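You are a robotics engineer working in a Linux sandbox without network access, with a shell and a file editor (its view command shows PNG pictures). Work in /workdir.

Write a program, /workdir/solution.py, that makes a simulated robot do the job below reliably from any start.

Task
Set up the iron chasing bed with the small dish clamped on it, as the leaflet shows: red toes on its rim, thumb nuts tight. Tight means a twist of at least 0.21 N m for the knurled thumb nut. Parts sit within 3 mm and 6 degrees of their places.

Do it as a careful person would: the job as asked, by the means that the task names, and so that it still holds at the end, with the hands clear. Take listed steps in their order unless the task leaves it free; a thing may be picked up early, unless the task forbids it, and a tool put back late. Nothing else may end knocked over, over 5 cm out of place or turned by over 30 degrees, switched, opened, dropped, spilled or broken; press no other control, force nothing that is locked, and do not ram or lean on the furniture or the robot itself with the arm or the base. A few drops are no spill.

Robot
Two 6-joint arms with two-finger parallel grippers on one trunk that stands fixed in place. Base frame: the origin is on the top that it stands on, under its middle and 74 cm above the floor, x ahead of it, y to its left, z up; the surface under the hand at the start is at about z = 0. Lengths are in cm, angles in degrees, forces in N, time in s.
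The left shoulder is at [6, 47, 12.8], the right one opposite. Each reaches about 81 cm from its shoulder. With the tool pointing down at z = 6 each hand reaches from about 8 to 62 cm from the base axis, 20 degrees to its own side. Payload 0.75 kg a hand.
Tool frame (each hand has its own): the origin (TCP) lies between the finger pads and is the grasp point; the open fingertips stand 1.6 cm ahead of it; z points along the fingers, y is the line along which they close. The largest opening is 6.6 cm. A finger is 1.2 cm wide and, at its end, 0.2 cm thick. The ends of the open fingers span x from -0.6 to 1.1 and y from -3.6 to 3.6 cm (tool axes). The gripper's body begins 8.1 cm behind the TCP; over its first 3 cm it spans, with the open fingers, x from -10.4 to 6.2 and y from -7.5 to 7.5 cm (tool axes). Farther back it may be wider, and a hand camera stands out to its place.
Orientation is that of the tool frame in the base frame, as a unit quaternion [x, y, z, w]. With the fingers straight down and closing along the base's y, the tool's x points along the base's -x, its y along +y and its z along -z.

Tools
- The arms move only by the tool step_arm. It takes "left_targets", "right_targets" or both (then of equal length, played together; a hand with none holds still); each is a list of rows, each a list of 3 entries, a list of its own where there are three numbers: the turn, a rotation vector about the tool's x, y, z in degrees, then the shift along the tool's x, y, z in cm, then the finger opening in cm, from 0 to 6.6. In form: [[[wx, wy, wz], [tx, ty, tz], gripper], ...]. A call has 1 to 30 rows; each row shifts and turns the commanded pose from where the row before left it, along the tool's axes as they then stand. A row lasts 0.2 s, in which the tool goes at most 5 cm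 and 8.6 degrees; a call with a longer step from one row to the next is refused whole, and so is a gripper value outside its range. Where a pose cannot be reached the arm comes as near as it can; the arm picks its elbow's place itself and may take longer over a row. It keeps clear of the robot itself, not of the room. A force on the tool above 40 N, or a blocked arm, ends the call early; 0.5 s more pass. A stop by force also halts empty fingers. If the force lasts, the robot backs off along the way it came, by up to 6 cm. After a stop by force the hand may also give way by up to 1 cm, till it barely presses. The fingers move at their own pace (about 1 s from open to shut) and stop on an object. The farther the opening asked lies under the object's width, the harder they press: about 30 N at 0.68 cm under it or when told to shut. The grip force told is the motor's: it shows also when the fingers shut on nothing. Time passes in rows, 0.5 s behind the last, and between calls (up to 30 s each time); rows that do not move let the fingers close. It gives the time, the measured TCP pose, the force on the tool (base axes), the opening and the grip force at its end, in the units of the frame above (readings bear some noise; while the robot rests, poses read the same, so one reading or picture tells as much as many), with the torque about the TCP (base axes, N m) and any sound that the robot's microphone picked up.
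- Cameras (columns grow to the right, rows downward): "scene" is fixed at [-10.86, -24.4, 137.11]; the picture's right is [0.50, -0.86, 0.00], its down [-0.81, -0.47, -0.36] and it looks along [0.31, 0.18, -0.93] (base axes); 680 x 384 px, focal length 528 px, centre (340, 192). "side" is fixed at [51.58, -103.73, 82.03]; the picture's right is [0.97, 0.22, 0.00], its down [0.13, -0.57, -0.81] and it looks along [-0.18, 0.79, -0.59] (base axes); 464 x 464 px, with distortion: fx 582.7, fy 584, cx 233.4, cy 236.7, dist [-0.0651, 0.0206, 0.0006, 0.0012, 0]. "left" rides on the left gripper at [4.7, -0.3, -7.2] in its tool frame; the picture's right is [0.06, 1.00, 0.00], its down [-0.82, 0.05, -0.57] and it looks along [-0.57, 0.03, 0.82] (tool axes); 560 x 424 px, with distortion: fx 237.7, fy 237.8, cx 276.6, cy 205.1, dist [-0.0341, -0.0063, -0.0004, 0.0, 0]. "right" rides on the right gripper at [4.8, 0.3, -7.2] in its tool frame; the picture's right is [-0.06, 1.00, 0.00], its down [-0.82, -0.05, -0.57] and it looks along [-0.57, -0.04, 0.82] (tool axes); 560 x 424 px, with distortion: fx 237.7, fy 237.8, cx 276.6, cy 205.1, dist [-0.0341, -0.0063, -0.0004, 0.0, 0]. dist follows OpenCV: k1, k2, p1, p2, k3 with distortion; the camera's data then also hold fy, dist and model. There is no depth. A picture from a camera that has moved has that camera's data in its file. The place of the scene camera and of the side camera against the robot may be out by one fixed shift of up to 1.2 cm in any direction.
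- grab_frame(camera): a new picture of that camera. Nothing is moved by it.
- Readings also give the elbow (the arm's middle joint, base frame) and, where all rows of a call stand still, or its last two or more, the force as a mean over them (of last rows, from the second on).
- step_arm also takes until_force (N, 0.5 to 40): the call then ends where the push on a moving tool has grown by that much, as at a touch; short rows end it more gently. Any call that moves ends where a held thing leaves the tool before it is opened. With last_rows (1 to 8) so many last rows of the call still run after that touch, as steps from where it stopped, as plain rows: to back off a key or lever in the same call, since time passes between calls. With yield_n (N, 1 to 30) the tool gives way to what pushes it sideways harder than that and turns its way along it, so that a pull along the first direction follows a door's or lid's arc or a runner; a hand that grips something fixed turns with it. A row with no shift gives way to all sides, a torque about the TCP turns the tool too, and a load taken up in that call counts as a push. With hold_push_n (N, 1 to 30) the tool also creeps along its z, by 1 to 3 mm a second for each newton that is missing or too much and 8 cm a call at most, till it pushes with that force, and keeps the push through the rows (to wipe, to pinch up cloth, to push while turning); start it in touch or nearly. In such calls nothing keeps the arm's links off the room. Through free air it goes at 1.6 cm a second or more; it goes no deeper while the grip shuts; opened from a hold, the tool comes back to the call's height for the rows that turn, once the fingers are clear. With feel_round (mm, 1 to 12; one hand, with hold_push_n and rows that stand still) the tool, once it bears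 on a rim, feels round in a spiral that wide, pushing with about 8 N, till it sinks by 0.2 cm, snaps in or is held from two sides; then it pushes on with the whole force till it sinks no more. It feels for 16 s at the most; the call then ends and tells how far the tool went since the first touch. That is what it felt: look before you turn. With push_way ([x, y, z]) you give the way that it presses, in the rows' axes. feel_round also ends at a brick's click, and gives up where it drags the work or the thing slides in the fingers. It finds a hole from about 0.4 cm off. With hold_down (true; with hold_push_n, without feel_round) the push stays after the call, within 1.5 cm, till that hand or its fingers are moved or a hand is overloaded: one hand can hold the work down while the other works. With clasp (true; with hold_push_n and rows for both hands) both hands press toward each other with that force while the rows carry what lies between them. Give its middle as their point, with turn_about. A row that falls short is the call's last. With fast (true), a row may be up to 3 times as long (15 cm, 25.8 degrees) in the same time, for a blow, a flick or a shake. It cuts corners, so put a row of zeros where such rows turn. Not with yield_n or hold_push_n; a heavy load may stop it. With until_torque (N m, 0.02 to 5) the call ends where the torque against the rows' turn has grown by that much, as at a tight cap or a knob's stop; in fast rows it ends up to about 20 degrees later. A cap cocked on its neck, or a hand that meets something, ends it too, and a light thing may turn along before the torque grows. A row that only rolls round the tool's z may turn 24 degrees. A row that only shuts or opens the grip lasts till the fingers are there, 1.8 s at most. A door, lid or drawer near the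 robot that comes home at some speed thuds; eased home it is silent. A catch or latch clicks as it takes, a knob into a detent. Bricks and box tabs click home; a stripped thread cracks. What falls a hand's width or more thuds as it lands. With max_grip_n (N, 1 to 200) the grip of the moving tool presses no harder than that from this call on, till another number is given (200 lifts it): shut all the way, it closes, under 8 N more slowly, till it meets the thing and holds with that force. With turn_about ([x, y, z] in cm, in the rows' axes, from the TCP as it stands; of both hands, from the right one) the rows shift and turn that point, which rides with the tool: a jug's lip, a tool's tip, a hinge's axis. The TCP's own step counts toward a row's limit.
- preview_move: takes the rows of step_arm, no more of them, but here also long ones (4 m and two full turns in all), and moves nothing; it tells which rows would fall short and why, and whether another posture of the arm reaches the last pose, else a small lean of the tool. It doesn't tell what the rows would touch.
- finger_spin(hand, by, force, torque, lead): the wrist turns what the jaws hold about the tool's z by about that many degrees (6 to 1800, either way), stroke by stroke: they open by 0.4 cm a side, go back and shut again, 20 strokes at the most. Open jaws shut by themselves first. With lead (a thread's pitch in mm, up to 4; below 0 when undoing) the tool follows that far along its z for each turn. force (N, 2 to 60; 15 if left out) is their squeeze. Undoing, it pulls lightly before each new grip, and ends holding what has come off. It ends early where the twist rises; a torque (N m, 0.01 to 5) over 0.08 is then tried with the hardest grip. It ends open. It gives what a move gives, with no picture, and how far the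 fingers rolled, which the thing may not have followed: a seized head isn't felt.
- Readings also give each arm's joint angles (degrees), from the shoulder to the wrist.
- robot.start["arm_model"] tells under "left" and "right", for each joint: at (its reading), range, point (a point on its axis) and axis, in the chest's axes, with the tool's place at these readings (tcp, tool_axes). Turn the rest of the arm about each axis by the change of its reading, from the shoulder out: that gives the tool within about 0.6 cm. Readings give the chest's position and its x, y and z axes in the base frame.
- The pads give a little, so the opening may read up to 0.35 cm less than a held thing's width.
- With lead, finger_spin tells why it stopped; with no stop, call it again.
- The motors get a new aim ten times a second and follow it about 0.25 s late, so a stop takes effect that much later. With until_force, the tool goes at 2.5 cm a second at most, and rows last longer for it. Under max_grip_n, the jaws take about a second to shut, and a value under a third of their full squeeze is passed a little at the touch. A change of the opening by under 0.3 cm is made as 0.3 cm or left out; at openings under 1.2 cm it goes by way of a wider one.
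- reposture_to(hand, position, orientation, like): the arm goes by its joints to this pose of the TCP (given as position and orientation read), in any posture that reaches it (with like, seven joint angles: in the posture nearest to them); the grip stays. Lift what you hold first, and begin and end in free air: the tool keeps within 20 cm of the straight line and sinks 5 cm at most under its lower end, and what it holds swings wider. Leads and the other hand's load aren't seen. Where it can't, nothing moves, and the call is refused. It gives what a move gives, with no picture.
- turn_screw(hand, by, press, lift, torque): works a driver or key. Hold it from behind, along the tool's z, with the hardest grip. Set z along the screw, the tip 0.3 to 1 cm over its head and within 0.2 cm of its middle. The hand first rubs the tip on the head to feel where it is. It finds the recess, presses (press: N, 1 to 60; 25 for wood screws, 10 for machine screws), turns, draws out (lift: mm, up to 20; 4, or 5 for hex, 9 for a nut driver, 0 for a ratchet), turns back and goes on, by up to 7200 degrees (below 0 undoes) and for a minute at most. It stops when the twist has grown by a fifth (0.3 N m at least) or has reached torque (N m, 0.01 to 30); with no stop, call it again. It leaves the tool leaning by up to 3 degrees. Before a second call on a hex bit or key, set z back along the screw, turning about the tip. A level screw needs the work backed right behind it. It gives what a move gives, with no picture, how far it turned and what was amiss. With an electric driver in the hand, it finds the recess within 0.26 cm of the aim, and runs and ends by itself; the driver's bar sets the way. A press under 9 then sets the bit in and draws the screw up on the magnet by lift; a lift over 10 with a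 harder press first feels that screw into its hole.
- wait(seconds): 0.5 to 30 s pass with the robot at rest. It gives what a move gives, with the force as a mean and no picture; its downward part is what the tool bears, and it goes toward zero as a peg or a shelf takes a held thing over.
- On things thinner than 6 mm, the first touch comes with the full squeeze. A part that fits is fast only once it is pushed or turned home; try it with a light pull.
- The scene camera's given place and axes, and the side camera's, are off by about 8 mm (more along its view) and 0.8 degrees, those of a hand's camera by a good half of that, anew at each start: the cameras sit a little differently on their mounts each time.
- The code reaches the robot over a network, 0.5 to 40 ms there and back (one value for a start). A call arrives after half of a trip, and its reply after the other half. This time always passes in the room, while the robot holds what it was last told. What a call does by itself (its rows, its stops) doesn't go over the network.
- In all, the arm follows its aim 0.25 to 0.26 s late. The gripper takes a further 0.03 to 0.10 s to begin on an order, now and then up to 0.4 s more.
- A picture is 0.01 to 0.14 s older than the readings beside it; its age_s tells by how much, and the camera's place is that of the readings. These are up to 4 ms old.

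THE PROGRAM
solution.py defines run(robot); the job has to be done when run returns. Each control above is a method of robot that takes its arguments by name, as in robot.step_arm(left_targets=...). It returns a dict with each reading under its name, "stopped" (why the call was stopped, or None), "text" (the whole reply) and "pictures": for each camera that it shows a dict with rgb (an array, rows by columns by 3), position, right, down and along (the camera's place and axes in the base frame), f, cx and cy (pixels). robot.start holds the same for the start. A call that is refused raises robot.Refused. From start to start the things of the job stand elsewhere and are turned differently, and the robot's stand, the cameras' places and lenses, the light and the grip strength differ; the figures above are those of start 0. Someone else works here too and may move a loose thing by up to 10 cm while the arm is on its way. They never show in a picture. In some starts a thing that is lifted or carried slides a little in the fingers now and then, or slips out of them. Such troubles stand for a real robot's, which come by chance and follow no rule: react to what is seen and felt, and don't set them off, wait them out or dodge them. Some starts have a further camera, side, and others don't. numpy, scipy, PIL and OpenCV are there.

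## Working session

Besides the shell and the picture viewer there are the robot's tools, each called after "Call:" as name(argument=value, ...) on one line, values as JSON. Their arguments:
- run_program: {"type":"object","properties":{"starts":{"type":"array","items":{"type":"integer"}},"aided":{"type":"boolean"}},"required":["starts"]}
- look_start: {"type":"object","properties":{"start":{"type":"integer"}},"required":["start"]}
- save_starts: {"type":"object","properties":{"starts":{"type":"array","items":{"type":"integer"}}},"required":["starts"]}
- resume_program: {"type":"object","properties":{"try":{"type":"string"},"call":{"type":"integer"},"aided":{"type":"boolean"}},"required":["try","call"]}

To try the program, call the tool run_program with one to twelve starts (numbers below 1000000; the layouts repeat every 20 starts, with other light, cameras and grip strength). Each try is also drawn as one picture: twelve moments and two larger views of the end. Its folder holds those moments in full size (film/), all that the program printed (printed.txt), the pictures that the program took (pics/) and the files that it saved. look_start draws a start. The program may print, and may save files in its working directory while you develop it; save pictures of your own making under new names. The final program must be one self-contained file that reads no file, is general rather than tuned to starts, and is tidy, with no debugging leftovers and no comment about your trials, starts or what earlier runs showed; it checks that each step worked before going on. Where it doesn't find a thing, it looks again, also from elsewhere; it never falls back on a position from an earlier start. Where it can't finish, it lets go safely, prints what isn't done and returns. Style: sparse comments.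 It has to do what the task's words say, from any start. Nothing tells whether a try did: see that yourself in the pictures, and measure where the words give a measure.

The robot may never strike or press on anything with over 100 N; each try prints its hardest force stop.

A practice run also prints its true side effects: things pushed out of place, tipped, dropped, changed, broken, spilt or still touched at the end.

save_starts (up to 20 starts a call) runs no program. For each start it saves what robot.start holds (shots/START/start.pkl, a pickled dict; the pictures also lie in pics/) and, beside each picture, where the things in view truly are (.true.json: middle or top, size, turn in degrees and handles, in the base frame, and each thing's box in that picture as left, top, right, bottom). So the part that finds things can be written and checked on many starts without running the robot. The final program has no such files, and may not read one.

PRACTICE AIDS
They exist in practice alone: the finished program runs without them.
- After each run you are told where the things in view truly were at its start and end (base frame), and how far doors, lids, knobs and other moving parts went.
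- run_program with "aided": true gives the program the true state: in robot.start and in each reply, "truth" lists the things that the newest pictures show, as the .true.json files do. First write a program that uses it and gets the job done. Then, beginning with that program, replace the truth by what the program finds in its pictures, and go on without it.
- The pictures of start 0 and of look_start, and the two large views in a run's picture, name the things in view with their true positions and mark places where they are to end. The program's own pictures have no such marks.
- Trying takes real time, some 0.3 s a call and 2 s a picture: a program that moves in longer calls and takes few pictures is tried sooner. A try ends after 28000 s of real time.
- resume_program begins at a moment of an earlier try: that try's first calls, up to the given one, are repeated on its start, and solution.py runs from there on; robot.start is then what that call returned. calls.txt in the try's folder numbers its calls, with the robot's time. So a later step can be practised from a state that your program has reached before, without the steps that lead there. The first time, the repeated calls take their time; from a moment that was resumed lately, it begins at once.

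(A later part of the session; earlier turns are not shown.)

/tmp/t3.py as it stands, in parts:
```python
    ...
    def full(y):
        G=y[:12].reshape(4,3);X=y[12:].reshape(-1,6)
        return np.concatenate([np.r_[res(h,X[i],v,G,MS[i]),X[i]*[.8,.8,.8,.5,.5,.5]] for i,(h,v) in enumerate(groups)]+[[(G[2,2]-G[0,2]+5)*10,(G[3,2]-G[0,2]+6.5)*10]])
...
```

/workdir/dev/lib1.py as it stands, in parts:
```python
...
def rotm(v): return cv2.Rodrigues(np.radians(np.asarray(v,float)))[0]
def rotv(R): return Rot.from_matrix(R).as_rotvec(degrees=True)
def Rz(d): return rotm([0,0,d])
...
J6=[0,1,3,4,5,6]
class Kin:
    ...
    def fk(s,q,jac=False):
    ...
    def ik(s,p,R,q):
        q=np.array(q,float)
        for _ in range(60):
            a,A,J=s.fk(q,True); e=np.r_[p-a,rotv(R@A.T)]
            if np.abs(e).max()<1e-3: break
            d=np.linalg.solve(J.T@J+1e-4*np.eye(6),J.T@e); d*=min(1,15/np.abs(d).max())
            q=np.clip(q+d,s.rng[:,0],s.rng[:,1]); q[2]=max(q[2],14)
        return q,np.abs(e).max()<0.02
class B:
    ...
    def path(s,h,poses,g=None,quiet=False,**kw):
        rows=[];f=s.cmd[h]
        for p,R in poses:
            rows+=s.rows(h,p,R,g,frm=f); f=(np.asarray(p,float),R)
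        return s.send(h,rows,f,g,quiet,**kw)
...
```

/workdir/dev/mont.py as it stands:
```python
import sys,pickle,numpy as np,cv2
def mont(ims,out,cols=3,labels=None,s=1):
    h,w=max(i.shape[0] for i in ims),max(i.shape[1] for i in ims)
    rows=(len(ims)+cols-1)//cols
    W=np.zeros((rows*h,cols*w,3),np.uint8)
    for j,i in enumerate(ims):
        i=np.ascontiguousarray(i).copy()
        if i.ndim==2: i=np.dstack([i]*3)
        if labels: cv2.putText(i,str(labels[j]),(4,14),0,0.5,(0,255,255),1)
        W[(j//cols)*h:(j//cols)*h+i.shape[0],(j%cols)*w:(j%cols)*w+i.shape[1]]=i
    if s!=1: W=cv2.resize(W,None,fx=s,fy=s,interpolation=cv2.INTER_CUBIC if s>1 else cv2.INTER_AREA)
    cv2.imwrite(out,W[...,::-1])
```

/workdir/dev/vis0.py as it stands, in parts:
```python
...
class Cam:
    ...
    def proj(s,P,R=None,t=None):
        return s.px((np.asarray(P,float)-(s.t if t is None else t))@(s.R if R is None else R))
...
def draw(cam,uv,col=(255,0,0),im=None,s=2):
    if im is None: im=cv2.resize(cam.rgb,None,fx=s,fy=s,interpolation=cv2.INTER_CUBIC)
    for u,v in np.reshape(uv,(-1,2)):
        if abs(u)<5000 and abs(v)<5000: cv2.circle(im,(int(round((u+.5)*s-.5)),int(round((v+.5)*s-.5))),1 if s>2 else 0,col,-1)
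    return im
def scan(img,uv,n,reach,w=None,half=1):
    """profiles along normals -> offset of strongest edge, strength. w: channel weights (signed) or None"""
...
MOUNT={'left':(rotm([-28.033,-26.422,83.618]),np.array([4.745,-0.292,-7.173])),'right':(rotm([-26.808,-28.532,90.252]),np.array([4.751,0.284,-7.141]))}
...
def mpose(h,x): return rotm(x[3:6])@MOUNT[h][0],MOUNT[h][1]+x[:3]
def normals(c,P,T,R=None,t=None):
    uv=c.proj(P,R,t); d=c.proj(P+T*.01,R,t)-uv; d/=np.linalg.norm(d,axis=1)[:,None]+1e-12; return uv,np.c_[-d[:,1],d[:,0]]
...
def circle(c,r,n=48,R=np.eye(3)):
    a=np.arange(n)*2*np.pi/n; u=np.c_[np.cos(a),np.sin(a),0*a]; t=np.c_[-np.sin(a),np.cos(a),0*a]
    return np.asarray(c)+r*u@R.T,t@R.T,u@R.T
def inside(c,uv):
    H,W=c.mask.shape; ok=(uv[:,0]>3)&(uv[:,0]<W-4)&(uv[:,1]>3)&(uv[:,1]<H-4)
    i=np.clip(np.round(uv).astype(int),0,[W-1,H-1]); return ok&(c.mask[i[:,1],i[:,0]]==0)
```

View /tmp/m.png

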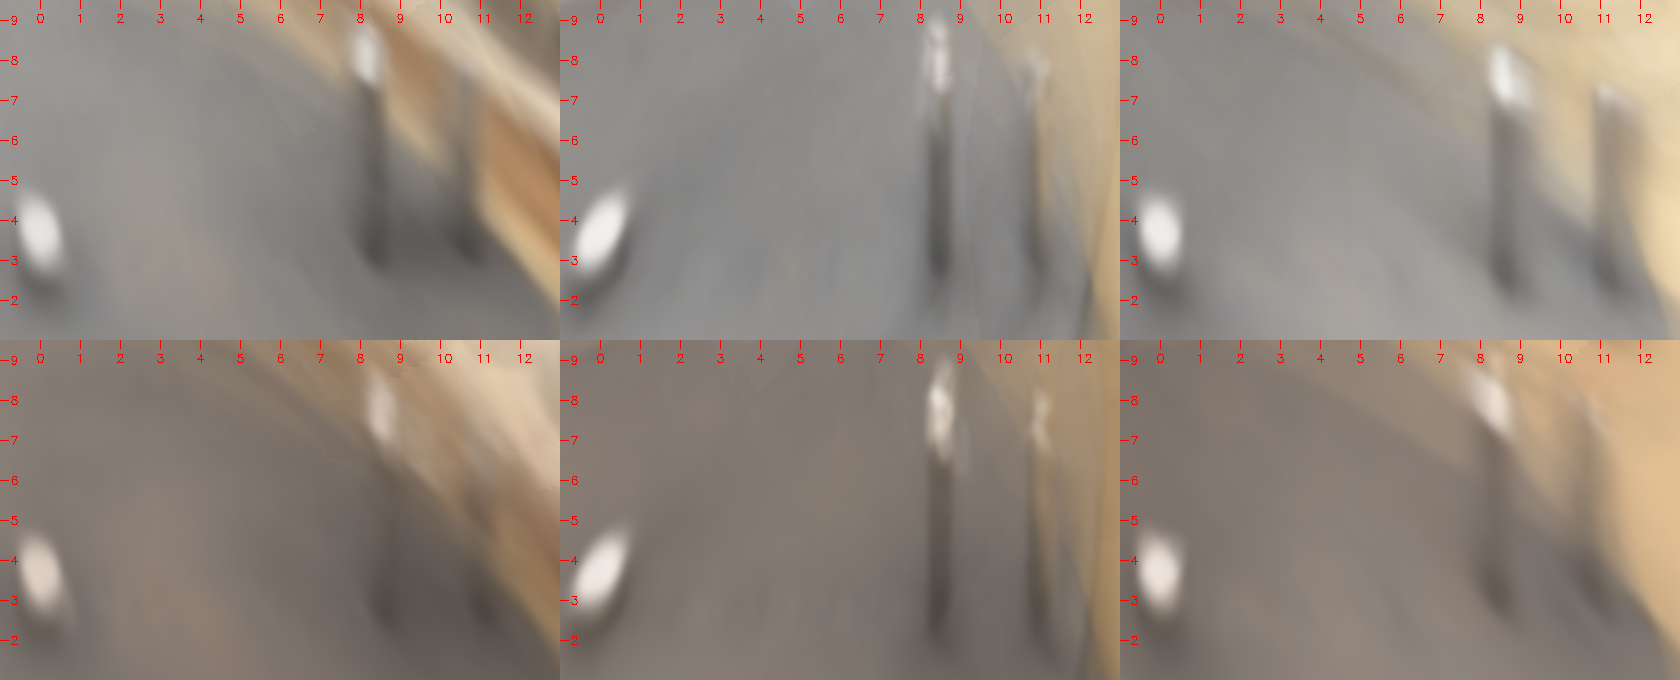

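```bash
cd /workdir; cat > /tmp/t6.py <<'E'
import sys; sys.path.insert(0,'/workdir/dev')
from vis0 import *
np.set_printoptions(precision=2,linewidth=200)
OUT=pickle.load(open('/tmp/rim.pkl','rb'))
# per-view 6-dof fit with pins, shared geometry
def model(g,C,yaw,eye):
    zt=2.6; hs,hg,hc,rs,rg,rc,R1,R2,rts,rtg=g; Ps,Ts,K=[],[],[]
    P,T,U=circle(C,12.2,120); d=((eye-P)*U).sum(1)/(eye[2]-zt)
    k=np.where(d<0,0,np.where(d>.25,1,-1)); Ps+=[P];Ts+=[T];K+=[k]
    P,T,U=circle(C+[0,0,hc],rc,16); Ps+=[P];Ts+=[T];K+=[np.where(((eye-P)*U).sum(1)<0,2,-1)]
    for j in range(3):
        a=np.radians(yaw+90+120*j); u=np.array([np.cos(a),np.sin(a),0])
        for rad,h,r,rt in((R1,hs,rs,rts),(R2,hg,rg,rtg)):
            b=C+rad*u; e=eye-b; s=np.array([-e[1],e[0],0]); s/=np.linalg.norm(s)
            ok=np.hypot(*e[:2])/e[2]>.15
            for sg in(1,-1):
                z=np.linspace(1.2,h-.3,6); Ps+=[b+sg*r*s+np.outer(z,[0,0,1])]; Ts+=[np.tile([0,0,1.],(6,1))]; K+=[np.full(6,3 if ok else -1)]
            P,T,U=circle(b+[0,0,h],rt,10); Ps+=[P];Ts+=[T];K+=[np.where(U@e/np.hypot(*e[:2])<-.3,2,-1)]
    return np.vstack(Ps),np.vstack(Ts),np.concatenate(K)
def measure(c,g,C,yaw,R,t,reach):
    P,T,K=model(g,C,yaw,t); uv,n=normals(c,P,T,R,t); lg=np.log(c.img+10)
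    o=np.zeros(len(P));w=o.copy()
    for k,W,sc in((0,[1,0,-1],.05),(1,[-1/3]*3,.1),(2,[-1/3]*3,.1),(3,None,.15)):
        m=K==k
        if m.any(): o[m],ww=scan(lg,uv[m],n[m],reach if k<3 else min(reach,2),W); w[m]=np.clip(ww/sc-.2,0,1)
    w*=inside(c,uv); return uv+n*o[:,None],n,w,K,t.copy()
g=np.array([5.9,5.0,1.0,.3,.28,.4,8.5,11,.25,.2])
V=[]
for (run,h),(x,out,C,yaw) in OUT.items():
    Rm,tm=mpose(h,x)
    for l,y,_,c in out:
        V.append(dict(run=run,h=h,Rm=Rm,tm=tm,Rt=c.R@MOUNT[h][0].T,pt=np.array(l[2][h+'_position']),y=y.copy(),c=c,C=C,yaw=yaw,l=l))
def pose(v,y):
    R=rotm(y[3:])@v['Rt']; return R@v['Rm'],v['pt']+y[:3]+R@v['tm']
def res(v,y,g):
    m,n,w,K,eye=v['m']; return ((v['c'].proj(model(g,v['C'],v['yaw'],eye)[0],*pose(v,y))-m)*n).sum(1)*w
def rotz(v,y,a):
    R=Rz(a); return np.r_[R@(v['pt']+y[:3]-v['C'])+v['C']-v['pt'],rotv(R@rotm(y[3:]))]
for v in V:
    best=None
    for a in np.arange(-3,3.1,.75):
        y=rotz(v,v['y'],a)
        for reach in(3,2):
            v['m']=measure(v['c'],g,v['C'],v['yaw'],*pose(v,y),reach)
            r0=res(v,y,g);J=np.stack([(res(v,y+np.eye(6)[k]*1e-3,g)-r0)/1e-3 for k in range(6)],1);d=np.zeros(6)
            for _ in range(5):
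                w=1/(1+((r0+J@d)/.5)**2); d=-np.linalg.solve(J.T@(J*w[:,None])+np.eye(6)*.05,J.T@(r0*w))
            y=y+d
        sc=(v['m'][2]*np.exp(-(res(v,y,g)/.5)**2)).sum()
        if best is None or sc>best[0]: best=(sc,y)
    v['y']=best[1]
for it in range(4):
    H=np.zeros((10,10));b=np.zeros(10)
    for v in V:
        y=v['y']; v['m']=measure(v['c'],g,v['C'],v['yaw'],*pose(v,y),2); r0=res(v,y,g)
        J=np.stack([(res(v,y+np.eye(6)[k]*1e-3,g)-r0)/1e-3 for k in range(6)],1);G=np.stack([(res(v,y,g+np.eye(10)[k]*1e-3)-r0)/1e-3 for k in range(10)],1)
        w=1/(1+(r0/.4)**2); A=np.linalg.inv(J.T@(J*w[:,None])+np.eye(6)*.02); B=J.T@(G*w[:,None]); c=J.T@(r0*w)
        H+=G.T@(G*w[:,None])-B.T@A@B; b+=G.T@(r0*w)-B.T@A@c; v['s']=(A,B,c); v['rms']=np.median(np.abs(r0[v['m'][2]>0]))
    dg=-np.linalg.solve(H,b); g=g+dg; print(np.round(g,3))
    for v in V: A,B,c=v['s']; v['y']=v['y']-A@(c+B@dg); v['cov']=A*.3**2
for v in V: print(v['run'],v['h'],v['y'],np.sqrt(np.diag(v['cov'])),round(v['rms'],2))
pickle.dump(V,open('/tmp/V.pkl','wb'))
ims=[]
for v in V[0:9:4]+V[42:51:4]:
    m,n,w,K,eye=v['m']; ims.append(draw(v['c'],v['c'].proj(model(g,v['C'],v['yaw'],eye)[0],*pose(v,v['y']))[K>=0],(0,255,0),s=3)[:800,400:1250])
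mont(ims,'/tmp/m.png',cols=2,s=.8)
E
python3 /tmp/t6.py
```

```text
[ 5.88  4.99  1.18  0.28  0.28  0.45  8.49 10.99  0.23  0.19]
[ 5.87  4.98  1.18  0.28  0.27  0.48  8.49 10.99  0.22  0.18]
[ 5.87  4.98  1.18  0.27  0.27  0.48  8.49 10.99  0.22  0.18]
[ 5.87  4.98  1.18  0.27  0.27  0.48  8.49 10.98  0.22  0.18]
005_start2 left [-0.82 -0.98  0.42 -3.42  0.87 -3.46] [0.02 0.01 0.01 0.05 0.05 0.03] 0.21
005_start2 left [-0.74 -0.98  0.35 -5.28 -0.24 -2.53] [0.02 0.02 0.01 0.06 0.05 0.05] 0.15
005_start2 left [-0.98 -1.06  0.61 -3.73  0.31 -3.24] [0.03 0.03 0.02 0.07 0.08 0.08] 0.17
005_start2 left [-1.   -1.07  0.53 -3.82  0.36 -3.21] [0.01 0.01 0.01 0.05 0.05 0.04] 0.18
005_start2 left [-1.01 -1.02  0.64 -3.79  0.1  -3.39] [0.03 0.03 0.02 0.07 0.08 0.08] 0.15
005_start2 left [-0.72 -0.82  0.95 -4.61 -2.36 -1.5 ] [0.02 0.02 0.03 0.07 0.06 0.05] 0.22
005_start2 left [-0.39 -0.68  0.59 -5.15 -2.25 -1.42] [0.02 0.02 0.02 0.06 0.05 0.04] 0.16
005_start2 left [-0.89 -0.85  0.95 -4.12 -1.19 -2.45] [0.01 0.01 0.02 0.04 0.05 0.04] 0.22
005_start2 left [-0.63 -0.94  0.65 -4.99 -1.52 -2.13] [0.02 0.03 0.01 0.07 0.05 0.04] 0.18
005_start2 left [-1.38 -1.1   0.6  -3.21  0.41 -3.23] [0.01 0.02 0.02 0.04 0.05 0.05] 0.22
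005_start2 left [-0.14 -0.64  0.8  -3.83 -3.65 -0.42] [0.02 0.01 0.02 0.05 0.06 0.03] 0.17
005_start2 left [-0.17 -0.67  0.77 -3.94 -3.51 -0.3 ] [0.01 0.01 0.02 0.05 0.05 0.03] 0.16
005_start2 left [-0.15 -0.65  0.8  -3.91 -3.55 -0.4 ] [0.02 0.01 0.02 0.05 0.06 0.03] 0.16
005_start2 left [-0.08 -0.63  0.66 -4.11 -3.38 -0.18] [0.01 0.01 0.01 0.04 0.04 0.03] 0.22
005_start2 left [-0.95 -1.13  0.83 -3.77 -1.01 -2.82] [0.01 0.02 0.01 0.05 0.04 0.05] 0.2
005_start2 left [-0.8  -0.91  0.35 -5.31 -0.13 -2.62] [0.03 0.03 0.01 0.07 0.06 0.05] 0.16
005_start2 left [-0.99 -1.13  0.23 -4.14  1.2  -3.6 ] [0.01 0.02 0.01 0.05 0.04 0.05] 0.22
005_start2 left [-0.56 -1.02  0.41 -5.36 -1.37 -1.6 ] [0.01 0.01 0.01 0.05 0.04 0.03] 0.2
005_start2 left [-0.45 -0.98  0.46 -5.32 -0.93 -1.72] [0.02 0.01 0.01 0.05 0.07 0.05] 0.16
005_start2 left [-0.79 -0.94  0.85 -3.82 -1.07 -2.51] [0.01 0.01 0.01 0.03 0.04 0.03] 0.2
005_start2 left [-0.86 -1.13  0.28 -4.58  0.03 -3.13] [0.01 0.01 0.01 0.05 0.04 0.04] 0.2
005_start2 left [-0.37 -0.83  0.37 -5.26 -1.46 -1.44] [0.01 0.01 0.01 0.04 0.04 0.05] 0.15
005_start2 left [-1.09 -1.17  0.41 -3.93  0.69 -3.52] [0.01 0.02 0.01 0.05 0.05 0.05] 0.24
005_start2 left [-0.13 -0.55  0.87 -3.74 -2.87 -0.69] [0.01 0.01 0.01 0.04 0.04 0.04] 0.16
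005_start2 left [-0.59 -1.03  0.49 -4.54 -0.04 -2.5 ] [0.01 0.02 0.01 0.06 0.05 0.05] 0.2
005_start2 left [-0.85 -1.09  0.47 -4.06  0.37 -3.13] [0.01 0.01 0.01 0.04 0.03 0.03] 0.19
005_start2 left [-0.3  -0.59  0.86 -3.76 -2.48 -1.76] [0.03 0.02 0.02 0.05 0.06 0.06] 0.16
005_start2 left [-0.97 -0.98  0.49 -4.45  0.26 -3.34] [0.02 0.03 0.02 0.06 0.06 0.06] 0.19
005_start2 left [-1.45 -1.15  0.46 -2.71  1.26 -3.63] [0.01 0.02 0.01 0.05 0.04 0.07] 0.23
005_start2 left [-0.49 -0.94  0.7  -3.84 -1.07 -2.34] [0.03 0.02 0.01 0.06 0.06 0.08] 0.15
005_start2 right [-0.06  0.25 -0.14  0.31 -1.64 -1.17] [0.01 0.01 0.01 0.04 0.04 0.02] 0.23
005_start2 right [-0.13  0.24 -0.14 -0.14 -1.45 -1.21] [0.02 0.02 0.01 0.07 0.06 0.07] 0.19
005_start2 right [-0.23  0.24  0.04  1.35 -0.87 -0.33] [0.01 0.01 0.01 0.04 0.04 0.04] 0.15
005_start2 right [-0.09 -0.01 -0.2  -0.08 -0.75 -1.06] [0.01 0.01 0.01 0.04 0.04 0.04] 0.2
005_start2 right [-0.23  0.22  0.13  1.37 -0.45 -0.24] [0.02 0.01 0.02 0.05 0.05 0.04] 0.22
005_start2 right [ 0.82  1.26 -1.64 -1.08 -0.46 -3.24] [0.06 0.05 0.11 0.23 0.33 0.2 ] 0.34
005_start2 right [-0.32  0.26  0.08  1.47 -0.98 -0.25] [0.02 0.02 0.02 0.05 0.06 0.07] 0.3
005_start2 right [-0.25  0.28  0.05  0.51 -1.33 -0.59] [0.01 0.01 0.01 0.04 0.05 0.05] 0.22
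005_start2 right [-0.16  0.21 -0.12 -0.06 -1.59 -1.39] [0.01 0.01 0.01 0.05 0.05 0.04] 0.28
005_start2 right [-0.16  0.31 -0.15  0.18 -1.67 -1.58] [0.03 0.03 0.02 0.07 0.06 0.05] 0.23
005_start2 right [-0.12  0.16 -0.16 -0.37 -1.5  -1.57] [0.02 0.01 0.01 0.06 0.06 0.07] 0.23
005_start2 right [-0.1   0.16 -0.06  0.68 -1.02 -0.87] [0.01 0.01 0.01 0.04 0.05 0.04] 0.23
005_start4 left [ 0.11  0.2  -0.   -0.09 -0.71  2.34] [0.01 0.01 0.01 0.04 0.05 0.02] 0.21
005_start4 left [ 0.    0.19 -0.15  0.71 -1.11  2.31] [0.02 0.02 0.01 0.06 0.07 0.05] 0.22
005_start4 left [ 0.02  0.18 -0.15 -0.19 -0.54  2.1 ] [0.01 0.01 0.01 0.04 0.04 0.03] 0.2
005_start4 left [ 0.07  0.16 -0.14 -0.09 -0.54  2.05] [0.01 0.01 0.01 0.04 0.04 0.03] 0.18
005_start4 left [ 0.07  0.17 -0.1  -0.27 -0.61  1.98] [0.01 0.01 0.01 0.05 0.04 0.04] 0.14
005_start4 left [-0.15  0.11 -0.17  0.75 -0.37  2.27] [0.02 0.02 0.02 0.06 0.06 0.05] 0.18
005_start4 left [-0.06  0.19 -0.09  0.92 -0.12  2.49] [0.02 0.02 0.02 0.07 0.05 0.04] 0.2
005_start4 left [-0.06  0.16 -0.17  0.97 -0.84  2.38] [0.02 0.03 0.01 0.07 0.06 0.04] 0.21
005_start4 left [ 0.04  0.06 -0.12 -0.25 -0.79  2.06] [0.01 0.02 0.01 0.05 0.05 0.06] 0.2
005_start4 left [-0.12  0.14 -0.18  1.08  0.01  2.11] [0.01 0.01 0.02 0.05 0.06 0.03] 0.18
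005_start4 left [-0.11  0.19 -0.18  0.96  0.38  2.01] [0.01 0.01 0.01 0.05 0.04 0.03] 0.2
005_start4 left [-0.07  0.22 -0.17  1.01  0.5   2.01] [0.01 0.01 0.01 0.05 0.04 0.03] 0.26
005_start4 left [-0.12  0.2  -0.17  0.86  0.47  2.05] [0.01 0.01 0.02 0.06 0.04 0.03] 0.25
005_start4 left [ 0.07  0.04 -0.17  0.37 -0.7   2.16] [0.01 0.02 0.01 0.05 0.04 0.04] 0.22
005_start4 left [-0.05  0.25 -0.11  0.49 -1.36  2.57] [0.03 0.04 0.02 0.09 0.09 0.07] 0.2
005_start4 left [ 0.12  0.15 -0.08  0.24 -1.48  1.97] [0.01 0.02 0.01 0.06 0.05 0.06] 0.18
005_start4 left [ 0.06  0.11 -0.18  1.59 -0.78  2.18] [0.01 0.01 0.01 0.05 0.04 0.02] 0.21
005_start4 left [ 0.08  0.24 -0.21  0.81 -0.04  2.35] [0.02 0.01 0.01 0.05 0.05 0.05] 0.2
005_start4 left [ 0.04  0.18 -0.14 -0.09  0.14  1.76] [0.01 0.01 0.01 0.04 0.04 0.03] 0.18
005_start4 left [ 0.09  0.06 -0.11  0.91 -1.74  2.41] [0.01 0.01 0.01 0.04 0.04 0.03] 0.19
005_start4 left [ 0.03  0.23 -0.15  1.02  0.01  2.38] [0.01 0.01 0.01 0.05 0.05 0.05] 0.23
005_start4 left [ 0.04  0.1  -0.1   0.19 -1.48  2.03] [0.01 0.02 0.01 0.05 0.04 0.06] 0.29
005_start4 left [-0.04  0.18 -0.2   0.44  0.94  1.81] [0.01 0.01 0.01 0.04 0.04 0.04] 0.22
005_start4 left [ 0.19  0.18 -0.13  0.82 -0.01  2.38] [0.01 0.01 0.01 0.03 0.05 0.02] 0.21
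005_start4 left [ 0.11  0.2  -0.07 -0.01 -0.59  2.17] [0.01 0.01 0.01 0.05 0.04 0.03] 0.23
005_start4 left [ 0.01  0.3  -0.17  0.23  0.51  2.15] [0.02 0.02 0.02 0.06 0.06 0.05] 0.24
005_start4 left [-0.07  0.08 -0.09  0.22 -1.36  2.22] [0.02 0.03 0.02 0.06 0.07 0.05] 0.2
005_start4 left [ 0.06  0.06 -0.13 -0.25 -1.18  1.88] [0.01 0.02 0.01 0.04 0.05 0.07] 0.25
005_start4 left [ 0.12  0.18 -0.12  0.67  0.4   2.06] [0.02 0.01 0.01 0.05 0.04 0.05] 0.14
005_start4 left [ 0.12  0.18 -0.12  0.89 -0.37  2.34] [0.01 0.01 0.01 0.04 0.05 0.03] 0.31
005_start4 right [-0.18  0.52 -0.59 -1.65 -3.72 -2.87] [0.02 0.03 0.01 0.07 0.06 0.05] 0.2
005_start4 right [-0.31  0.83  0.09  1.   -3.75 -0.77] [0.01 0.01 0.01 0.04 0.04 0.03] 0.2
005_start4 right [-0.26  0.35 -0.77 -2.64 -2.01 -1.48] [0.01 0.01 0.01 0.04 0.04 0.05] 0.16
005_start4 right [-0.19  0.81  0.29  1.05 -3.19 -0.28] [0.02 0.01 0.03 0.05 0.06 0.04] 0.18
005_start4 right [-0.97 -0.18 -0.36  0.88 -4.83  0.68] [0.03 0.05 0.03 0.13 0.09 0.19] 0.13
005_start4 right [-0.51  0.95  0.2   1.64 -3.9  -0.84] [0.01 0.03 0.02 0.05 0.06 0.07] 0.19
005_start4 right [-0.34  0.86 -0.08  0.06 -3.7  -1.06] [0.01 0.02 0.02 0.05 0.06 0.07] 0.21
005_start4 right [-0.93  0.29 -0.65 -1.12 -5.98 -2.35] [0.02 0.03 0.02 0.09 0.08 0.11] 0.25
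005_start4 right [-0.07  0.58 -0.25 -0.91 -3.6  -1.72] [0.01 0.01 0.01 0.05 0.05 0.04] 0.18
005_start4 right [ 0.05  0.45 -0.31 -1.11 -3.09 -2.41] [0.02 0.02 0.02 0.06 0.05 0.05] 0.17
005_start4 right [-0.26  0.78  0.05  0.82 -3.9  -1.01] [0.01 0.01 0.01 0.04 0.04 0.04] 0.17
005_start4 right [-0.76 -0.04 -0.51 -1.   -4.43 -1.32] [0.02 0.02 0.03 0.09 0.07 0.06] 0.2
```

```bash
cd /workdir; cat > /tmp/t7.py <<'E'
import sys; sys.path.insert(0,'/workdir/dev')
from vis0 import *
np.set_printoptions(precision=2,linewidth=200)
V=pickle.load(open('/tmp/V.pkl','rb'))
def frames(K,q):
    R=np.eye(3);t=np.zeros(3);ax=[];pt=[]
    for i in range(6):
        ax.append(R@K.A[i]);pt.append(R@K.P[i]+t)
        Ri=rotm(K.A[i]*(q[i]-K.at[i])); t=t+R@(K.P[i]-Ri@K.P[i]);R=R@Ri
    return np.array(ax),np.array(pt),R@K.t+t,R@K.R
def torque(K,q,com):
    ax,pt,p,R=frames(K,q)
    ms=[(1,.8,(pt[1]+pt[2])/2),(2,.7,(pt[2]+pt[4])/2),(5,.9,p+R@com)]
    return np.array([sum(m*ax[i]@np.cross(c-pt[i],[0,0,-1]) for j,m,c in ms if j>=i) for i in range(6)])*.0981
for run,s in(('005_start2',2),('005_start4',4)):
    S=pickle.load(open(f'/workdir/shots/{s}/start.pkl','rb'))
    h='left'; K=Kin(S,h); vs=[v for v in V if v['run']==run and v['h']==h]
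    D=[]
    for v in vs:
        q,ok=K.ik(v['pt'],v['Rt'],np.array(v['l'][2][h+'_joint angles'])[J6]); D.append((q,v['pt']+v['y'][:3],rotm(v['y'][3:])@v['Rt']))
    def res(x,use):
        z=np.zeros(33); z[use]=x; out=[]
        for q,p,R in D:
            tau=torque(K,q,np.array([-1.+z[30],z[31],-11]))
            a,A=K.fk(q+z[:6]+z[6:12]*tau+z[12:18]*np.tanh(tau/(.02*np.exp(z[32]))))
            a=a+A@z[18:21];A=A@rotm(z[21:24]); B=rotm(z[27:30]); a=B@(a-vs[0]['C'])+vs[0]['C']+z[24:27];A=B@A
            out.append(np.r_[(a-p)*10,rotv(A@R.T)*4])
        return np.r_[np.ravel(out),x*.1]
    for name,use in(('off',range(6)),('off+tool',[*range(6),*range(18,24)]),('off+tool+z',[*range(6),*range(18,24),26]),('off+comp+z',[*range(6),7,8,9,10,26]),('off+comp+tool+z',[*range(6),7,8,9,10,*range(18,24),26]),('+bl',[*range(6),7,8,9,10,15,16,*range(18,24),26]),('+com',[*range(6),7,8,9,10,15,16,*range(18,24),26,30,31,32]),('all',range(33))):
        use=list(use); r=least_squares(res,np.zeros(len(use)),args=(use,),loss='soft_l1'); e=r.fun[:-len(use)].reshape(-1,6)
        print(run,name,'pos mm',e[:,:3].std(0),'deg',e[:,3:].std(0)/4); print('    ',dict(zip(use,np.round(r.x,2).tolist())))
E
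python3 /tmp/t7.py
```

```text
005_start2 off pos mm [0.9  2.13 1.66] deg [0.27 0.39 0.2 ]
     {0: 0.61, 1: -1.8, 2: 1.88, 3: 1.87, 4: -4.33, 5: -2.24}
005_start2 off+tool pos mm [0.56 1.95 1.59] deg [0.23 0.26 0.18]
     {0: 0.62, 1: -1.46, 2: 1.55, 3: 1.72, 4: -4.12, 5: -1.1, 18: 0.11, 19: -0.07, 20: -0.11, 21: 0.27, 22: -0.35, 23: 1.1}
005_start2 off+tool+z pos mm [0.47 1.76 1.67] deg [0.24 0.28 0.11]
     {0: 0.62, 1: -1.47, 2: 0.91, 3: 1.7, 4: -3.52, 5: -1.07, 18: 0.12, 19: -0.07, 20: -0.38, 21: 0.28, 22: -0.35, 23: 1.07, 26: -0.62}
005_start2 off+comp+z pos mm [0.74 1.93 0.86] deg [0.37 0.37 0.14]
     {0: 0.61, 1: -2.66, 2: 4.87, 3: 1.82, 4: -4.0, 5: -2.18, 7: 0.11, 8: -0.87, 9: 0.94, 10: 0.73, 26: -0.31}
005_start2 off+comp+tool+z pos mm [0.55 1.52 0.81] deg [0.42 0.14 0.12]
     {0: 0.65, 1: -2.24, 2: 4.07, 3: 1.61, 4: -3.48, 5: -1.04, 7: 0.09, 8: -0.8, 9: 0.84, 10: -0.17, 18: 0.08, 19: -0.06, 20: -0.25, 21: 0.35, 22: -0.37, 23: 1.04, 26: -0.53}
005_start2 +bl pos mm [0.53 1.53 0.82] deg [0.4  0.14 0.12]
     {0: 0.65, 1: -2.27, 2: 3.97, 3: 1.59, 4: -3.45, 5: -1.04, 7: 0.1, 8: -0.77, 9: 1.37, 10: 0.19, 15: -0.11, 16: -0.08, 18: 0.07, 19: -0.07, 20: -0.25, 21: 0.38, 22: -0.39, 23: 1.04, 26: -0.54}
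005_start2 +com pos mm [0.51 1.52 0.8 ] deg [0.41 0.13 0.12]
     {0: 0.65, 1: -2.28, 2: 3.91, 3: 1.6, 4: -3.49, 5: -1.04, 7: 0.1, 8: -0.76, 9: 1.42, 10: 0.25, 15: -0.12, 16: -0.08, 18: 0.08, 19: -0.06, 20: -0.25, 21: 0.37, 22: -0.36, 23: 1.04, 26: -0.53, 30: 0.28, 31: -0.27, 32: 0.59}
005_start2 all pos mm [0.29 0.3  0.24] deg [0.07 0.1  0.11]
     {0: -0.04, 1: -0.08, 2: -0.35, 3: 1.4, 4: -3.51, 5: -1.76, 6: 0.0, 7: 0.03, 8: 0.13, 9: 1.47, 10: 0.73, 11: -0.2, 12: -0.0, 13: -0.08, 14: -0.35, 15: -0.2, 16: -0.16, 17: -1.07, 18: 0.08, 19: 0.0, 20: 0.06, 21: 0.21, 22: -0.34, 23: 1.76, 24: -0.98, 25: 0.15, 26: 0.38, 27: -0.63, 28: 0.37, 29: 0.73, 30: 0.95, 31: 0.27, 32: 2.24}
005_start4 off pos mm [0.77 0.53 0.62] deg [0.26 0.37 0.13]
     {0: 0.2, 1: -0.06, 2: 0.33, 3: -0.96, 4: -0.09, 5: 2.59}
005_start4 off+tool pos mm [0.6  0.43 0.54] deg [0.2  0.16 0.11]
     {0: 0.19, 1: 0.23, 2: -0.03, 3: -1.02, 4: 0.25, 5: 1.29, 18: 0.08, 19: -0.04, 20: -0.04, 21: 0.04, 22: -0.49, 23: -1.29}
005_start4 off+tool+z pos mm [0.6  0.43 0.54] deg [0.2  0.16 0.12]
     {0: 0.19, 1: 0.23, 2: -0.04, 3: -1.02, 4: 0.26, 5: 1.29, 18: 0.08, 19: -0.04, 20: -0.05, 21: 0.04, 22: -0.49, 23: -1.29, 26: -0.01}
005_start4 off+comp+z pos mm [0.79 0.58 0.64] deg [0.24 0.36 0.13]
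     {0: 0.21, 1: -0.29, 2: -0.67, 3: -0.98, 4: -0.03, 5: 2.6, 7: 0.03, 8: 0.25, 9: -0.38, 10: 0.19, 26: -0.07}
005_start4 off+comp+tool+z pos mm [0.56 0.45 0.54] deg [0.18 0.18 0.11]
     {0: 0.19, 1: 0.16, 2: -0.62, 3: -1.01, 4: 0.22, 5: 1.29, 7: 0.01, 8: 0.15, 9: -0.18, 10: 0.31, 18: 0.09, 19: -0.03, 20: -0.05, 21: 0.02, 22: -0.48, 23: -1.29, 26: -0.02}
005_start4 +bl pos mm [0.55 0.47 0.54] deg [0.18 0.18 0.11]
     {0: 0.19, 1: 0.16, 2: -0.72, 3: -1.01, 4: 0.22, 5: 1.29, 7: 0.01, 8: 0.17, 9: -0.0, 10: 0.19, 15: -0.04, 16: 0.03, 18: 0.09, 19: -0.03, 20: -0.05, 21: 0.02, 22: -0.48, 23: -1.29, 26: -0.02}
005_start4 +com pos mm [0.58 0.47 0.54] deg [0.15 0.19 0.11]
     {0: 0.21, 1: 0.2, 2: 0.0, 3: -1.02, 4: 0.29, 5: 1.3, 7: 0.01, 8: -0.02, 9: 0.08, 10: -0.38, 15: -0.06, 16: 0.14, 18: 0.09, 19: -0.02, 20: -0.05, 21: 0.02, 22: -0.48, 23: -1.3, 26: -0.02, 30: 2.43, 31: 0.65, 32: -1.5}
005_start4 all pos mm [0.38 0.45 0.24] deg [0.1  0.14 0.09]
     {0: -0.05, 1: 0.27, 2: 0.13, 3: -0.68, 4: 0.15, 5: 1.15, 6: 0.0, 7: 0.0, 8: -0.04, 9: 0.28, 10: 0.28, 11: 2.5, 12: -0.0, 13: 0.27, 14: 0.13, 15: -0.01, 16: 0.02, 17: -0.07, 18: 0.07, 19: 0.0, 20: 0.01, 21: 0.17, 22: -0.47, 23: -1.15, 24: 0.06, 25: -0.08, 26: 0.4, 27: -0.03, 28: -0.62, 29: 0.05, 30: 0.11, 31: -0.12, 32: -2.36}
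```

```bash
cd /workdir; python3 - <<'E'
import re
s=open('/tmp/t7.py').read()
i=s.index("    for name,use in"); j=s.index("        use=list")
s=s[:i]+"""    b=[*range(6),18,19,20,21,22,24,25,26]
    for name,use in(('off+world',[*range(6),24,25,26]),('off+tool+world',b),('+wrot',b+[27,28]),('+comp',b+[7,8,9,10]),('+comp+wrot',b+[7,8,9,10,27,28]),('+comp+wrot+bl',b+[7,8,9,10,27,28,15,16,30,31])):
"""+s[j:]+"""
    for (q,p,R),ee in zip(D,e): print(q,torque(K,q,np.array([-1,0,-11])),ee/[1,1,1,4,4,4])
"""
open('/tmp/t8.py','w').write(s)
E
python3 /tmp/t8.py
```

```text
005_start2 off+world pos mm [0.58 0.81 0.87] deg [0.15 0.31 0.19]
     {0: -0.48, 1: -0.5, 2: -0.09, 3: 1.95, 4: -3.75, 5: -3.29, 24: -1.13, 25: 0.22, 26: -0.1}
005_start2 off+tool+world pos mm [0.37 0.66 0.8 ] deg [0.11 0.12 0.14]
     {0: -0.51, 1: -0.28, 2: -0.32, 3: 1.83, 4: -3.44, 5: -3.26, 18: 0.06, 19: 0.01, 20: -0.15, 21: 0.33, 22: -0.37, 24: -1.16, 25: 0.12, 26: -0.16}
005_start2 +wrot pos mm [0.31 0.33 0.23] deg [0.08 0.11 0.11]
     {0: -0.75, 1: -0.48, 2: -0.5, 3: 1.4, 4: -3.4, 5: -3.51, 18: 0.08, 19: -0.0, 20: -0.12, 21: 0.21, 22: -0.38, 24: -1.63, 25: -0.0, 26: -0.41, 27: -0.01, 28: 0.72}
005_start2 +comp pos mm [0.38 0.66 0.82] deg [0.1  0.1  0.15]
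     {0: -0.52, 1: -0.32, 2: 0.75, 3: 1.84, 4: -3.46, 5: -3.27, 18: 0.06, 19: 0.01, 20: -0.1, 21: 0.32, 22: -0.39, 24: -1.13, 25: 0.09, 26: -0.13, 7: -0.01, 8: -0.25, 9: 0.37, 10: 0.14}
005_start2 +comp+wrot pos mm [0.3  0.32 0.23] deg [0.08 0.11 0.12]
     {0: -0.76, 1: -0.32, 2: -0.84, 3: 1.4, 4: -3.44, 5: -3.52, 18: 0.07, 19: -0.0, 20: -0.04, 21: 0.21, 22: -0.38, 24: -1.61, 25: -0.06, 26: -0.07, 7: 0.01, 8: 0.12, 9: 0.3, 10: 0.05, 27: -0.26, 28: 0.57}
005_start2 +comp+wrot+bl pos mm [0.3  0.32 0.24] deg [0.08 0.1  0.11]
     {0: -0.76, 1: -0.17, 2: -0.6, 3: 1.43, 4: -3.52, 5: -3.52, 18: 0.08, 19: -0.02, 20: 0.05, 21: 0.25, 22: -0.34, 24: -1.56, 25: -0.14, 26: 0.31, 7: 0.02, 8: 0.09, 9: 0.86, 10: 0.42, 27: -0.56, 28: 0.4, 15: -0.05, 16: -0.04, 30: 1.1, 31: -1.07}
[ 68.07  23.95  68.59 -19.06  82.16 -60.34] [ 0.    7.25  3.79  0.18  0.11 -0.02] [-0.28 -0.28 -0.15  0.    0.05 -0.15]
[60.94 25.79 61.41  3.21 98.42 10.38] [ 0.    7.3   3.68 -0.03  0.01  0.  ] [ 0.07 -0.27 -0.02  0.01  0.03  0.01]
[ 69.22  13.18  88.45 -14.99  65.61 -24.26] [ 0.    6.34  3.86  0.14  0.24 -0.03] [ 0.14  0.16  0.07 -0.08 -0.02  0.02]
[ 69.72  13.01  89.62 -15.48  65.54 -23.97] [ 0.    6.3   3.83  0.15  0.23 -0.03] [ 0.09  0.04  0.64  0.01  0.03 -0.02]
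[ 69.57  11.62  88.65 -15.62  65.17 -24.05] [ 0.    6.23  3.9   0.15  0.26 -0.03] [0.36 0.02 0.05 0.07 0.13 0.12]
[ 58.08  -7.97 102.1   11.59  65.71  42.49] [ 0.    4.34  4.   -0.08  0.33  0.03] [ 0.86 -0.51 -0.09  0.12  0.13  0.01]
[46.24 11.   75.72 16.92 88.89  9.66] [ 0.    6.09  3.82 -0.21  0.14  0.03] [ 0.   -0.67 -0.02  0.19 -0.1  -0.04]
[ 64.99 -18.31 121.37  -3.93  48.98  -1.5 ] [ 0.    3.29  4.03  0.03  0.45 -0.01] [-0.44 -0.61  0.06  0.05 -0.16  0.17]
[57.96 19.59 64.    9.38 91.4  65.14] [ 0.    6.84  3.76 -0.05  0.11  0.01] [-0.04 -0.41 -0.05  0.05  0.06  0.02]
[ 78.7    2.01 100.37 -22.35  61.06  65.42] [0.   5.25 3.87 0.32 0.23 0.01] [ 0.18  0.13  0.28 -0.17 -0.12 -0.11]
[ 44.84   4.26 100.06  25.17  61.07  42.55] [ 0.    5.44  3.84 -0.22  0.22  0.04] [-0.32  0.04  0.08 -0.04  0.15  0.05]
[44.83  5.74 99.63 25.53 61.76 42.71] [ 0.    5.55  3.8  -0.22  0.2   0.04] [-0.01  0.1   0.1   0.02  0.02 -0.04]
[44.56  4.29 98.99 25.12 61.52 42.16] [ 0.    5.47  3.86 -0.22  0.23  0.04] [-0.24  0.3   0.19  0.05  0.04  0.04]
[43.18 10.19 97.81 27.64 63.1  -2.3 ] [ 0.    5.92  3.73 -0.3   0.16  0.04] [-0.18  0.25 -0.   -0.   -0.04 -0.09]
[67.69  9.5  92.26 -9.55 57.99 72.72] [0.   6.03 3.91 0.19 0.29 0.02] [-0.14  0.84 -0.04 -0.07  0.01  0.19]
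[ 62.53  31.32  39.45   3.4  116.24  21.14] [ 0.    7.52  3.46 -0.01 -0.01  0.  ] [ 0.63 -0.17 -0.19 -0.02  0.06 -0.28]
[ 72.3   30.84  62.49 -14.17  93.58  42.77] [ 0.    7.66  3.64  0.25 -0.03 -0.02] [-0.18  0.08 -0.34 -0.08 -0.1   0.13]
[ 54.52  37.15  48.39  16.47 100.69  61.62] [ 0.    8.11  3.62 -0.15 -0.04  0.  ] [-0.16  0.13  0.34 -0.1   0.    0.06]
[ 54.26  25.73  67.26  12.73  88.66 -27.7 ] [ 0.    7.34  3.73 -0.21  0.05  0.02] [-0.35  0.57  0.22  0.03 -0.16  0.  ]
[ 61.35  -0.6  110.    -7.74  46.13 -17.78] [ 0.    4.98  3.88  0.04  0.4  -0.02] [-0.17  0.24  0.18 -0.04 -0.08  0.06]
[66.69 38.29 48.59 -5.3  99.98 66.83] [ 0.    8.18  3.61  0.15 -0.06 -0.01] [ 0.2   0.06 -0.14 -0.09  0.19  0.  ]
[ 48.31  25.38  67.94  14.14  90.2  -37.39] [ 0.    7.28  3.7  -0.24  0.02  0.02] [-0.22 -0.02  0.22  0.07 -0.04 -0.17]
[ 74.02  23.09  72.39 -14.76  82.76  60.7 ] [ 0.    7.12  3.73  0.27  0.06 -0.01] [-0.05 -0.03 -0.2  -0.06 -0.06  0.09]
[ 46.6    0.99 106.51  21.9   52.75 -70.15] [ 0.    5.1   3.83 -0.29  0.26 -0.01] [ 0.18  0.   -0.15  0.01 -0.03 -0.12]
[ 60.    34.22  56.78   0.    87.88 -85.06] [ 0.    7.98  3.7  -0.09  0.02 -0.  ] [ 0.21  0.17 -0.27  0.07 -0.02 -0.19]
[ 65.22  22.73  78.78 -12.87  72.21 -32.67] [ 0.    7.12  3.77  0.11  0.15 -0.02] [ 0.05  0.28  0.08  0.01  0.   -0.03]
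[ 45.29  -1.3   96.24  10.57  65.2  -72.64] [ 0.    5.    3.96 -0.21  0.29 -0.02] [-0.13 -0.1  -0.37 -0.03  0.12 -0.05]
[70.85 14.85 67.81 -8.77 94.92 13.61] [ 0.    6.4   3.77  0.14  0.12 -0.01] [ 0.57 -0.43 -0.34  0.    0.05 -0.11]
[ 81.15   9.41  99.01 -29.62  61.44  88.06] [0.   5.79 3.68 0.4  0.1  0.01] [-0.35  0.03 -0.46 -0.19 -0.27  0.17]
[  55.96   10.76   90.95    0.82   64.28 -101.62] [ 0.    6.02  3.78 -0.09  0.18 -0.02] [ 0.    0.01  0.34 -0.05 -0.01  0.03]
005_start4 off+world pos mm [0.74 0.55 0.59] deg [0.2  0.37 0.12]
     {0: -0.34, 1: 0.01, 2: 0.11, 3: -0.92, 4: 0.02, 5: 2.05, 24: -0.37, 25: -0.21, 26: -0.06}
005_start4 off+tool+world pos mm [0.61 0.52 0.56] deg [0.12 0.15 0.11]
     {0: -0.28, 1: 0.23, 2: -0.05, 3: -1.0, 4: 0.27, 5: 2.12, 18: 0.08, 19: -0.0, 20: -0.05, 21: 0.07, 22: -0.48, 24: -0.31, 25: -0.25, 26: -0.02}
005_start4 +wrot pos mm [0.38 0.44 0.24] deg [0.11 0.14 0.09]
     {0: -0.1, 1: 0.33, 2: 0.07, 3: -0.68, 4: 0.24, 5: 2.28, 18: 0.08, 19: 0.0, 20: -0.06, 21: 0.18, 22: -0.46, 24: 0.01, 25: -0.09, 26: 0.12, 27: 0.14, 28: -0.49}
005_start4 +comp pos mm [0.58 0.52 0.56] deg [0.12 0.15 0.1 ]
     {0: -0.27, 1: 0.37, 2: -0.87, 3: -1.0, 4: 0.23, 5: 2.13, 18: 0.08, 19: -0.0, 20: -0.04, 21: 0.06, 22: -0.47, 24: -0.35, 25: -0.19, 26: 0.03, 7: -0.0, 8: 0.18, 9: -0.2, 10: 0.25}
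005_start4 +comp+wrot pos mm [0.37 0.44 0.24] deg [0.1  0.14 0.09]
     {0: -0.1, 1: 0.49, 2: 0.3, 3: -0.67, 4: 0.18, 5: 2.29, 18: 0.07, 19: 0.0, 20: -0.01, 21: 0.17, 22: -0.47, 24: 0.01, 25: -0.09, 26: 0.29, 7: -0.0, 8: -0.06, 9: 0.12, 10: 0.34, 27: 0.05, 28: -0.57}
005_start4 +comp+wrot+bl pos mm [0.36 0.43 0.24] deg [0.1  0.14 0.09]
     {0: -0.1, 1: 0.71, 2: -0.03, 3: -0.67, 4: 0.1, 5: 2.27, 18: 0.1, 19: 0.03, 20: 0.1, 21: 0.1, 22: -0.37, 24: 0.07, 25: -0.18, 26: 0.8, 7: 0.02, 8: 0.07, 9: 0.78, 10: 0.51, 27: -0.32, 28: -0.85, 15: -0.05, 16: -0.01, 30: 2.28, 31: 1.39}
[ 60.85  21.84  72.16 -19.55  81.34 -59.33] [ 0.    7.06  3.78  0.19  0.1  -0.02] [ 0.1  -0.51 -0.52 -0.01  0.15 -0.15]
[52.51 21.99 67.48  3.   96.32  9.68] [ 0.    6.97  3.69 -0.03  0.01  0.  ] [ 0.35 -0.22  0.4   0.09  0.01  0.07]
[ 62.4   10.54  92.5  -16.06  64.85 -22.74] [ 0.    6.06  3.83  0.15  0.23 -0.03] [ 0.72 -0.05  0.43  0.02  0.08 -0.05]
[ 62.53  10.47  93.39 -15.78  64.96 -22.99] [ 0.    6.03  3.81  0.15  0.22 -0.03] [ 0.34  0.18  0.34 -0.06  0.05  0.  ]
[ 62.28   9.05  92.47 -16.3   64.61 -23.16] [ 0.    5.96  3.88  0.15  0.25 -0.03] [ 0.17 -0.05 -0.08  0.07  0.21  0.07]
[ 50.05 -10.84 105.26  11.23  65.41  41.89] [ 0.    4.04  4.   -0.08  0.33  0.03] [ 0.75 -0.12 -0.24 -0.07  0.19 -0.03]
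[37.87  8.59 79.56 16.76 87.75  8.43] [ 0.    5.85  3.82 -0.21  0.14  0.03] [-0.09 -0.11 -0.46  0.01  0.01 -0.11]
[49.76 16.83 68.44  9.71 90.09 64.6 ] [ 0.    6.59  3.77 -0.05  0.1   0.01] [ 0.43 -0.75  0.08  0.19  0.11  0.08]
[ 71.95   0.38 102.44 -22.93  61.57  66.44] [0.   5.06 3.85 0.33 0.22 0.01] [-0.26 -0.06 -0.3   0.02 -0.2  -0.02]
[ 36.45   2.81 101.92  25.    61.15  41.83] [ 0.    5.28  3.82 -0.22  0.22  0.04] [ 0.02  0.12  0.12 -0.08  0.21 -0.06]
[ 34.6    8.53 100.16  27.56  62.99  -3.46] [ 0.    5.74  3.71 -0.3   0.15  0.04] [-0.14  0.18  0.08 -0.1  -0.02 -0.02]
[ 34.5   10.14 100.1   27.9   63.46  -3.6 ] [ 0.    5.84  3.65 -0.3   0.13  0.04] [-0.48  0.    0.03 -0.09 -0.18 -0.03]
[34.28  8.34 99.44 27.52 62.85 -3.85] [ 0.    5.75  3.74 -0.3   0.17  0.04] [-0.03  0.15 -0.08 -0.04 -0.08 -0.06]
[ 60.63   7.21  95.77 -10.04  57.1   73.9 ] [0.   5.78 3.88 0.19 0.29 0.02] [-0.55  0.54  0.03 -0.07 -0.03 -0.  ]
[ 54.39  25.72  49.31   3.22 112.48  20.59] [ 0.    7.14  3.53 -0.01 -0.02  0.  ] [ 0.51 -1.65 -0.02  0.36  0.11 -0.03]
[ 64.13  27.61  67.58 -14.18  91.95  43.17] [ 0.    7.4   3.63  0.25 -0.04 -0.02] [-0.58 -0.29 -0.17 -0.02 -0.24  0.15]
[46.31 32.24 56.97 16.59 97.44 60.29] [ 0.    7.76  3.63 -0.15 -0.05  0.  ] [-0.4   0.23  0.16  0.03 -0.11  0.14]
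[ 46.14  21.79  73.39  12.47  86.71 -28.47] [ 0.    6.99  3.72 -0.21  0.05  0.02] [-0.44 -0.09  0.47  0.14 -0.25 -0.03]
[ 53.38  -2.95 112.72  -8.23  46.   -17.59] [ 0.    4.73  3.86  0.04  0.4  -0.02] [-0.2   0.23  0.14 -0.05 -0.11  0.11]
[58.81 33.72 56.98 -5.24 96.31 66.78] [ 0.    7.86  3.62  0.15 -0.06 -0.01] [-0.18  0.54 -0.2  -0.09  0.08 -0.14]
[ 39.85  22.09  72.23  14.08  89.31 -38.37] [ 0.    6.99  3.69 -0.24  0.02  0.02] [-0.18  0.13  0.12 -0.05 -0.09 -0.07]
[ 66.41  19.93  77.52 -15.02  81.14  61.5 ] [ 0.    6.82  3.72  0.27  0.06 -0.01] [ 0.11  0.03 -0.27 -0.01 -0.03  0.13]
[ 37.98  -1.83 109.91  22.2   52.67 -71.36] [ 0.    4.79  3.81 -0.29  0.25 -0.01] [-0.04  0.23  0.05 -0.05 -0.07 -0.08]
[ 52.18  30.32  63.85  -0.11  85.08 -84.9 ] [ 0.    7.67  3.69 -0.09  0.02 -0.  ] [-0.16  0.4  -0.07 -0.   -0.25 -0.06]
[ 57.27  20.36  82.71 -12.91  70.86 -32.43] [ 0.    6.89  3.74  0.11  0.15 -0.02] [-0.01  0.13 -0.1   0.01  0.02 -0.03]
[ 37.5   -3.53  98.7   10.27  65.07 -72.57] [ 0.    4.76  3.96 -0.21  0.29 -0.02] [-0.13 -0.69  0.2   0.07  0.16 -0.17]
[63.1  11.75 72.46 -8.8  93.67 13.9 ] [ 0.    6.12  3.77  0.14  0.11 -0.01] [ 0.76  0.09 -0.26 -0.04  0.22  0.12]
[ 73.86   6.99 102.38 -30.13  61.37  89.12] [0.   5.52 3.65 0.4  0.08 0.01] [-0.05 -0.15  0.14 -0.07 -0.08  0.06]
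[  47.35    8.74   94.17    0.91   63.37 -102.43] [ 0.    5.8   3.76 -0.1   0.17 -0.02] [-0.16  0.27  0.1  -0.04 -0.1   0.02]
[ 48.88  38.13  45.6    1.67  97.98 -61.68] [ 0.    8.23  3.67 -0.1   0.02  0.  ] [ 0.1   0.36 -0.12 -0.15  0.01  0.11]
```

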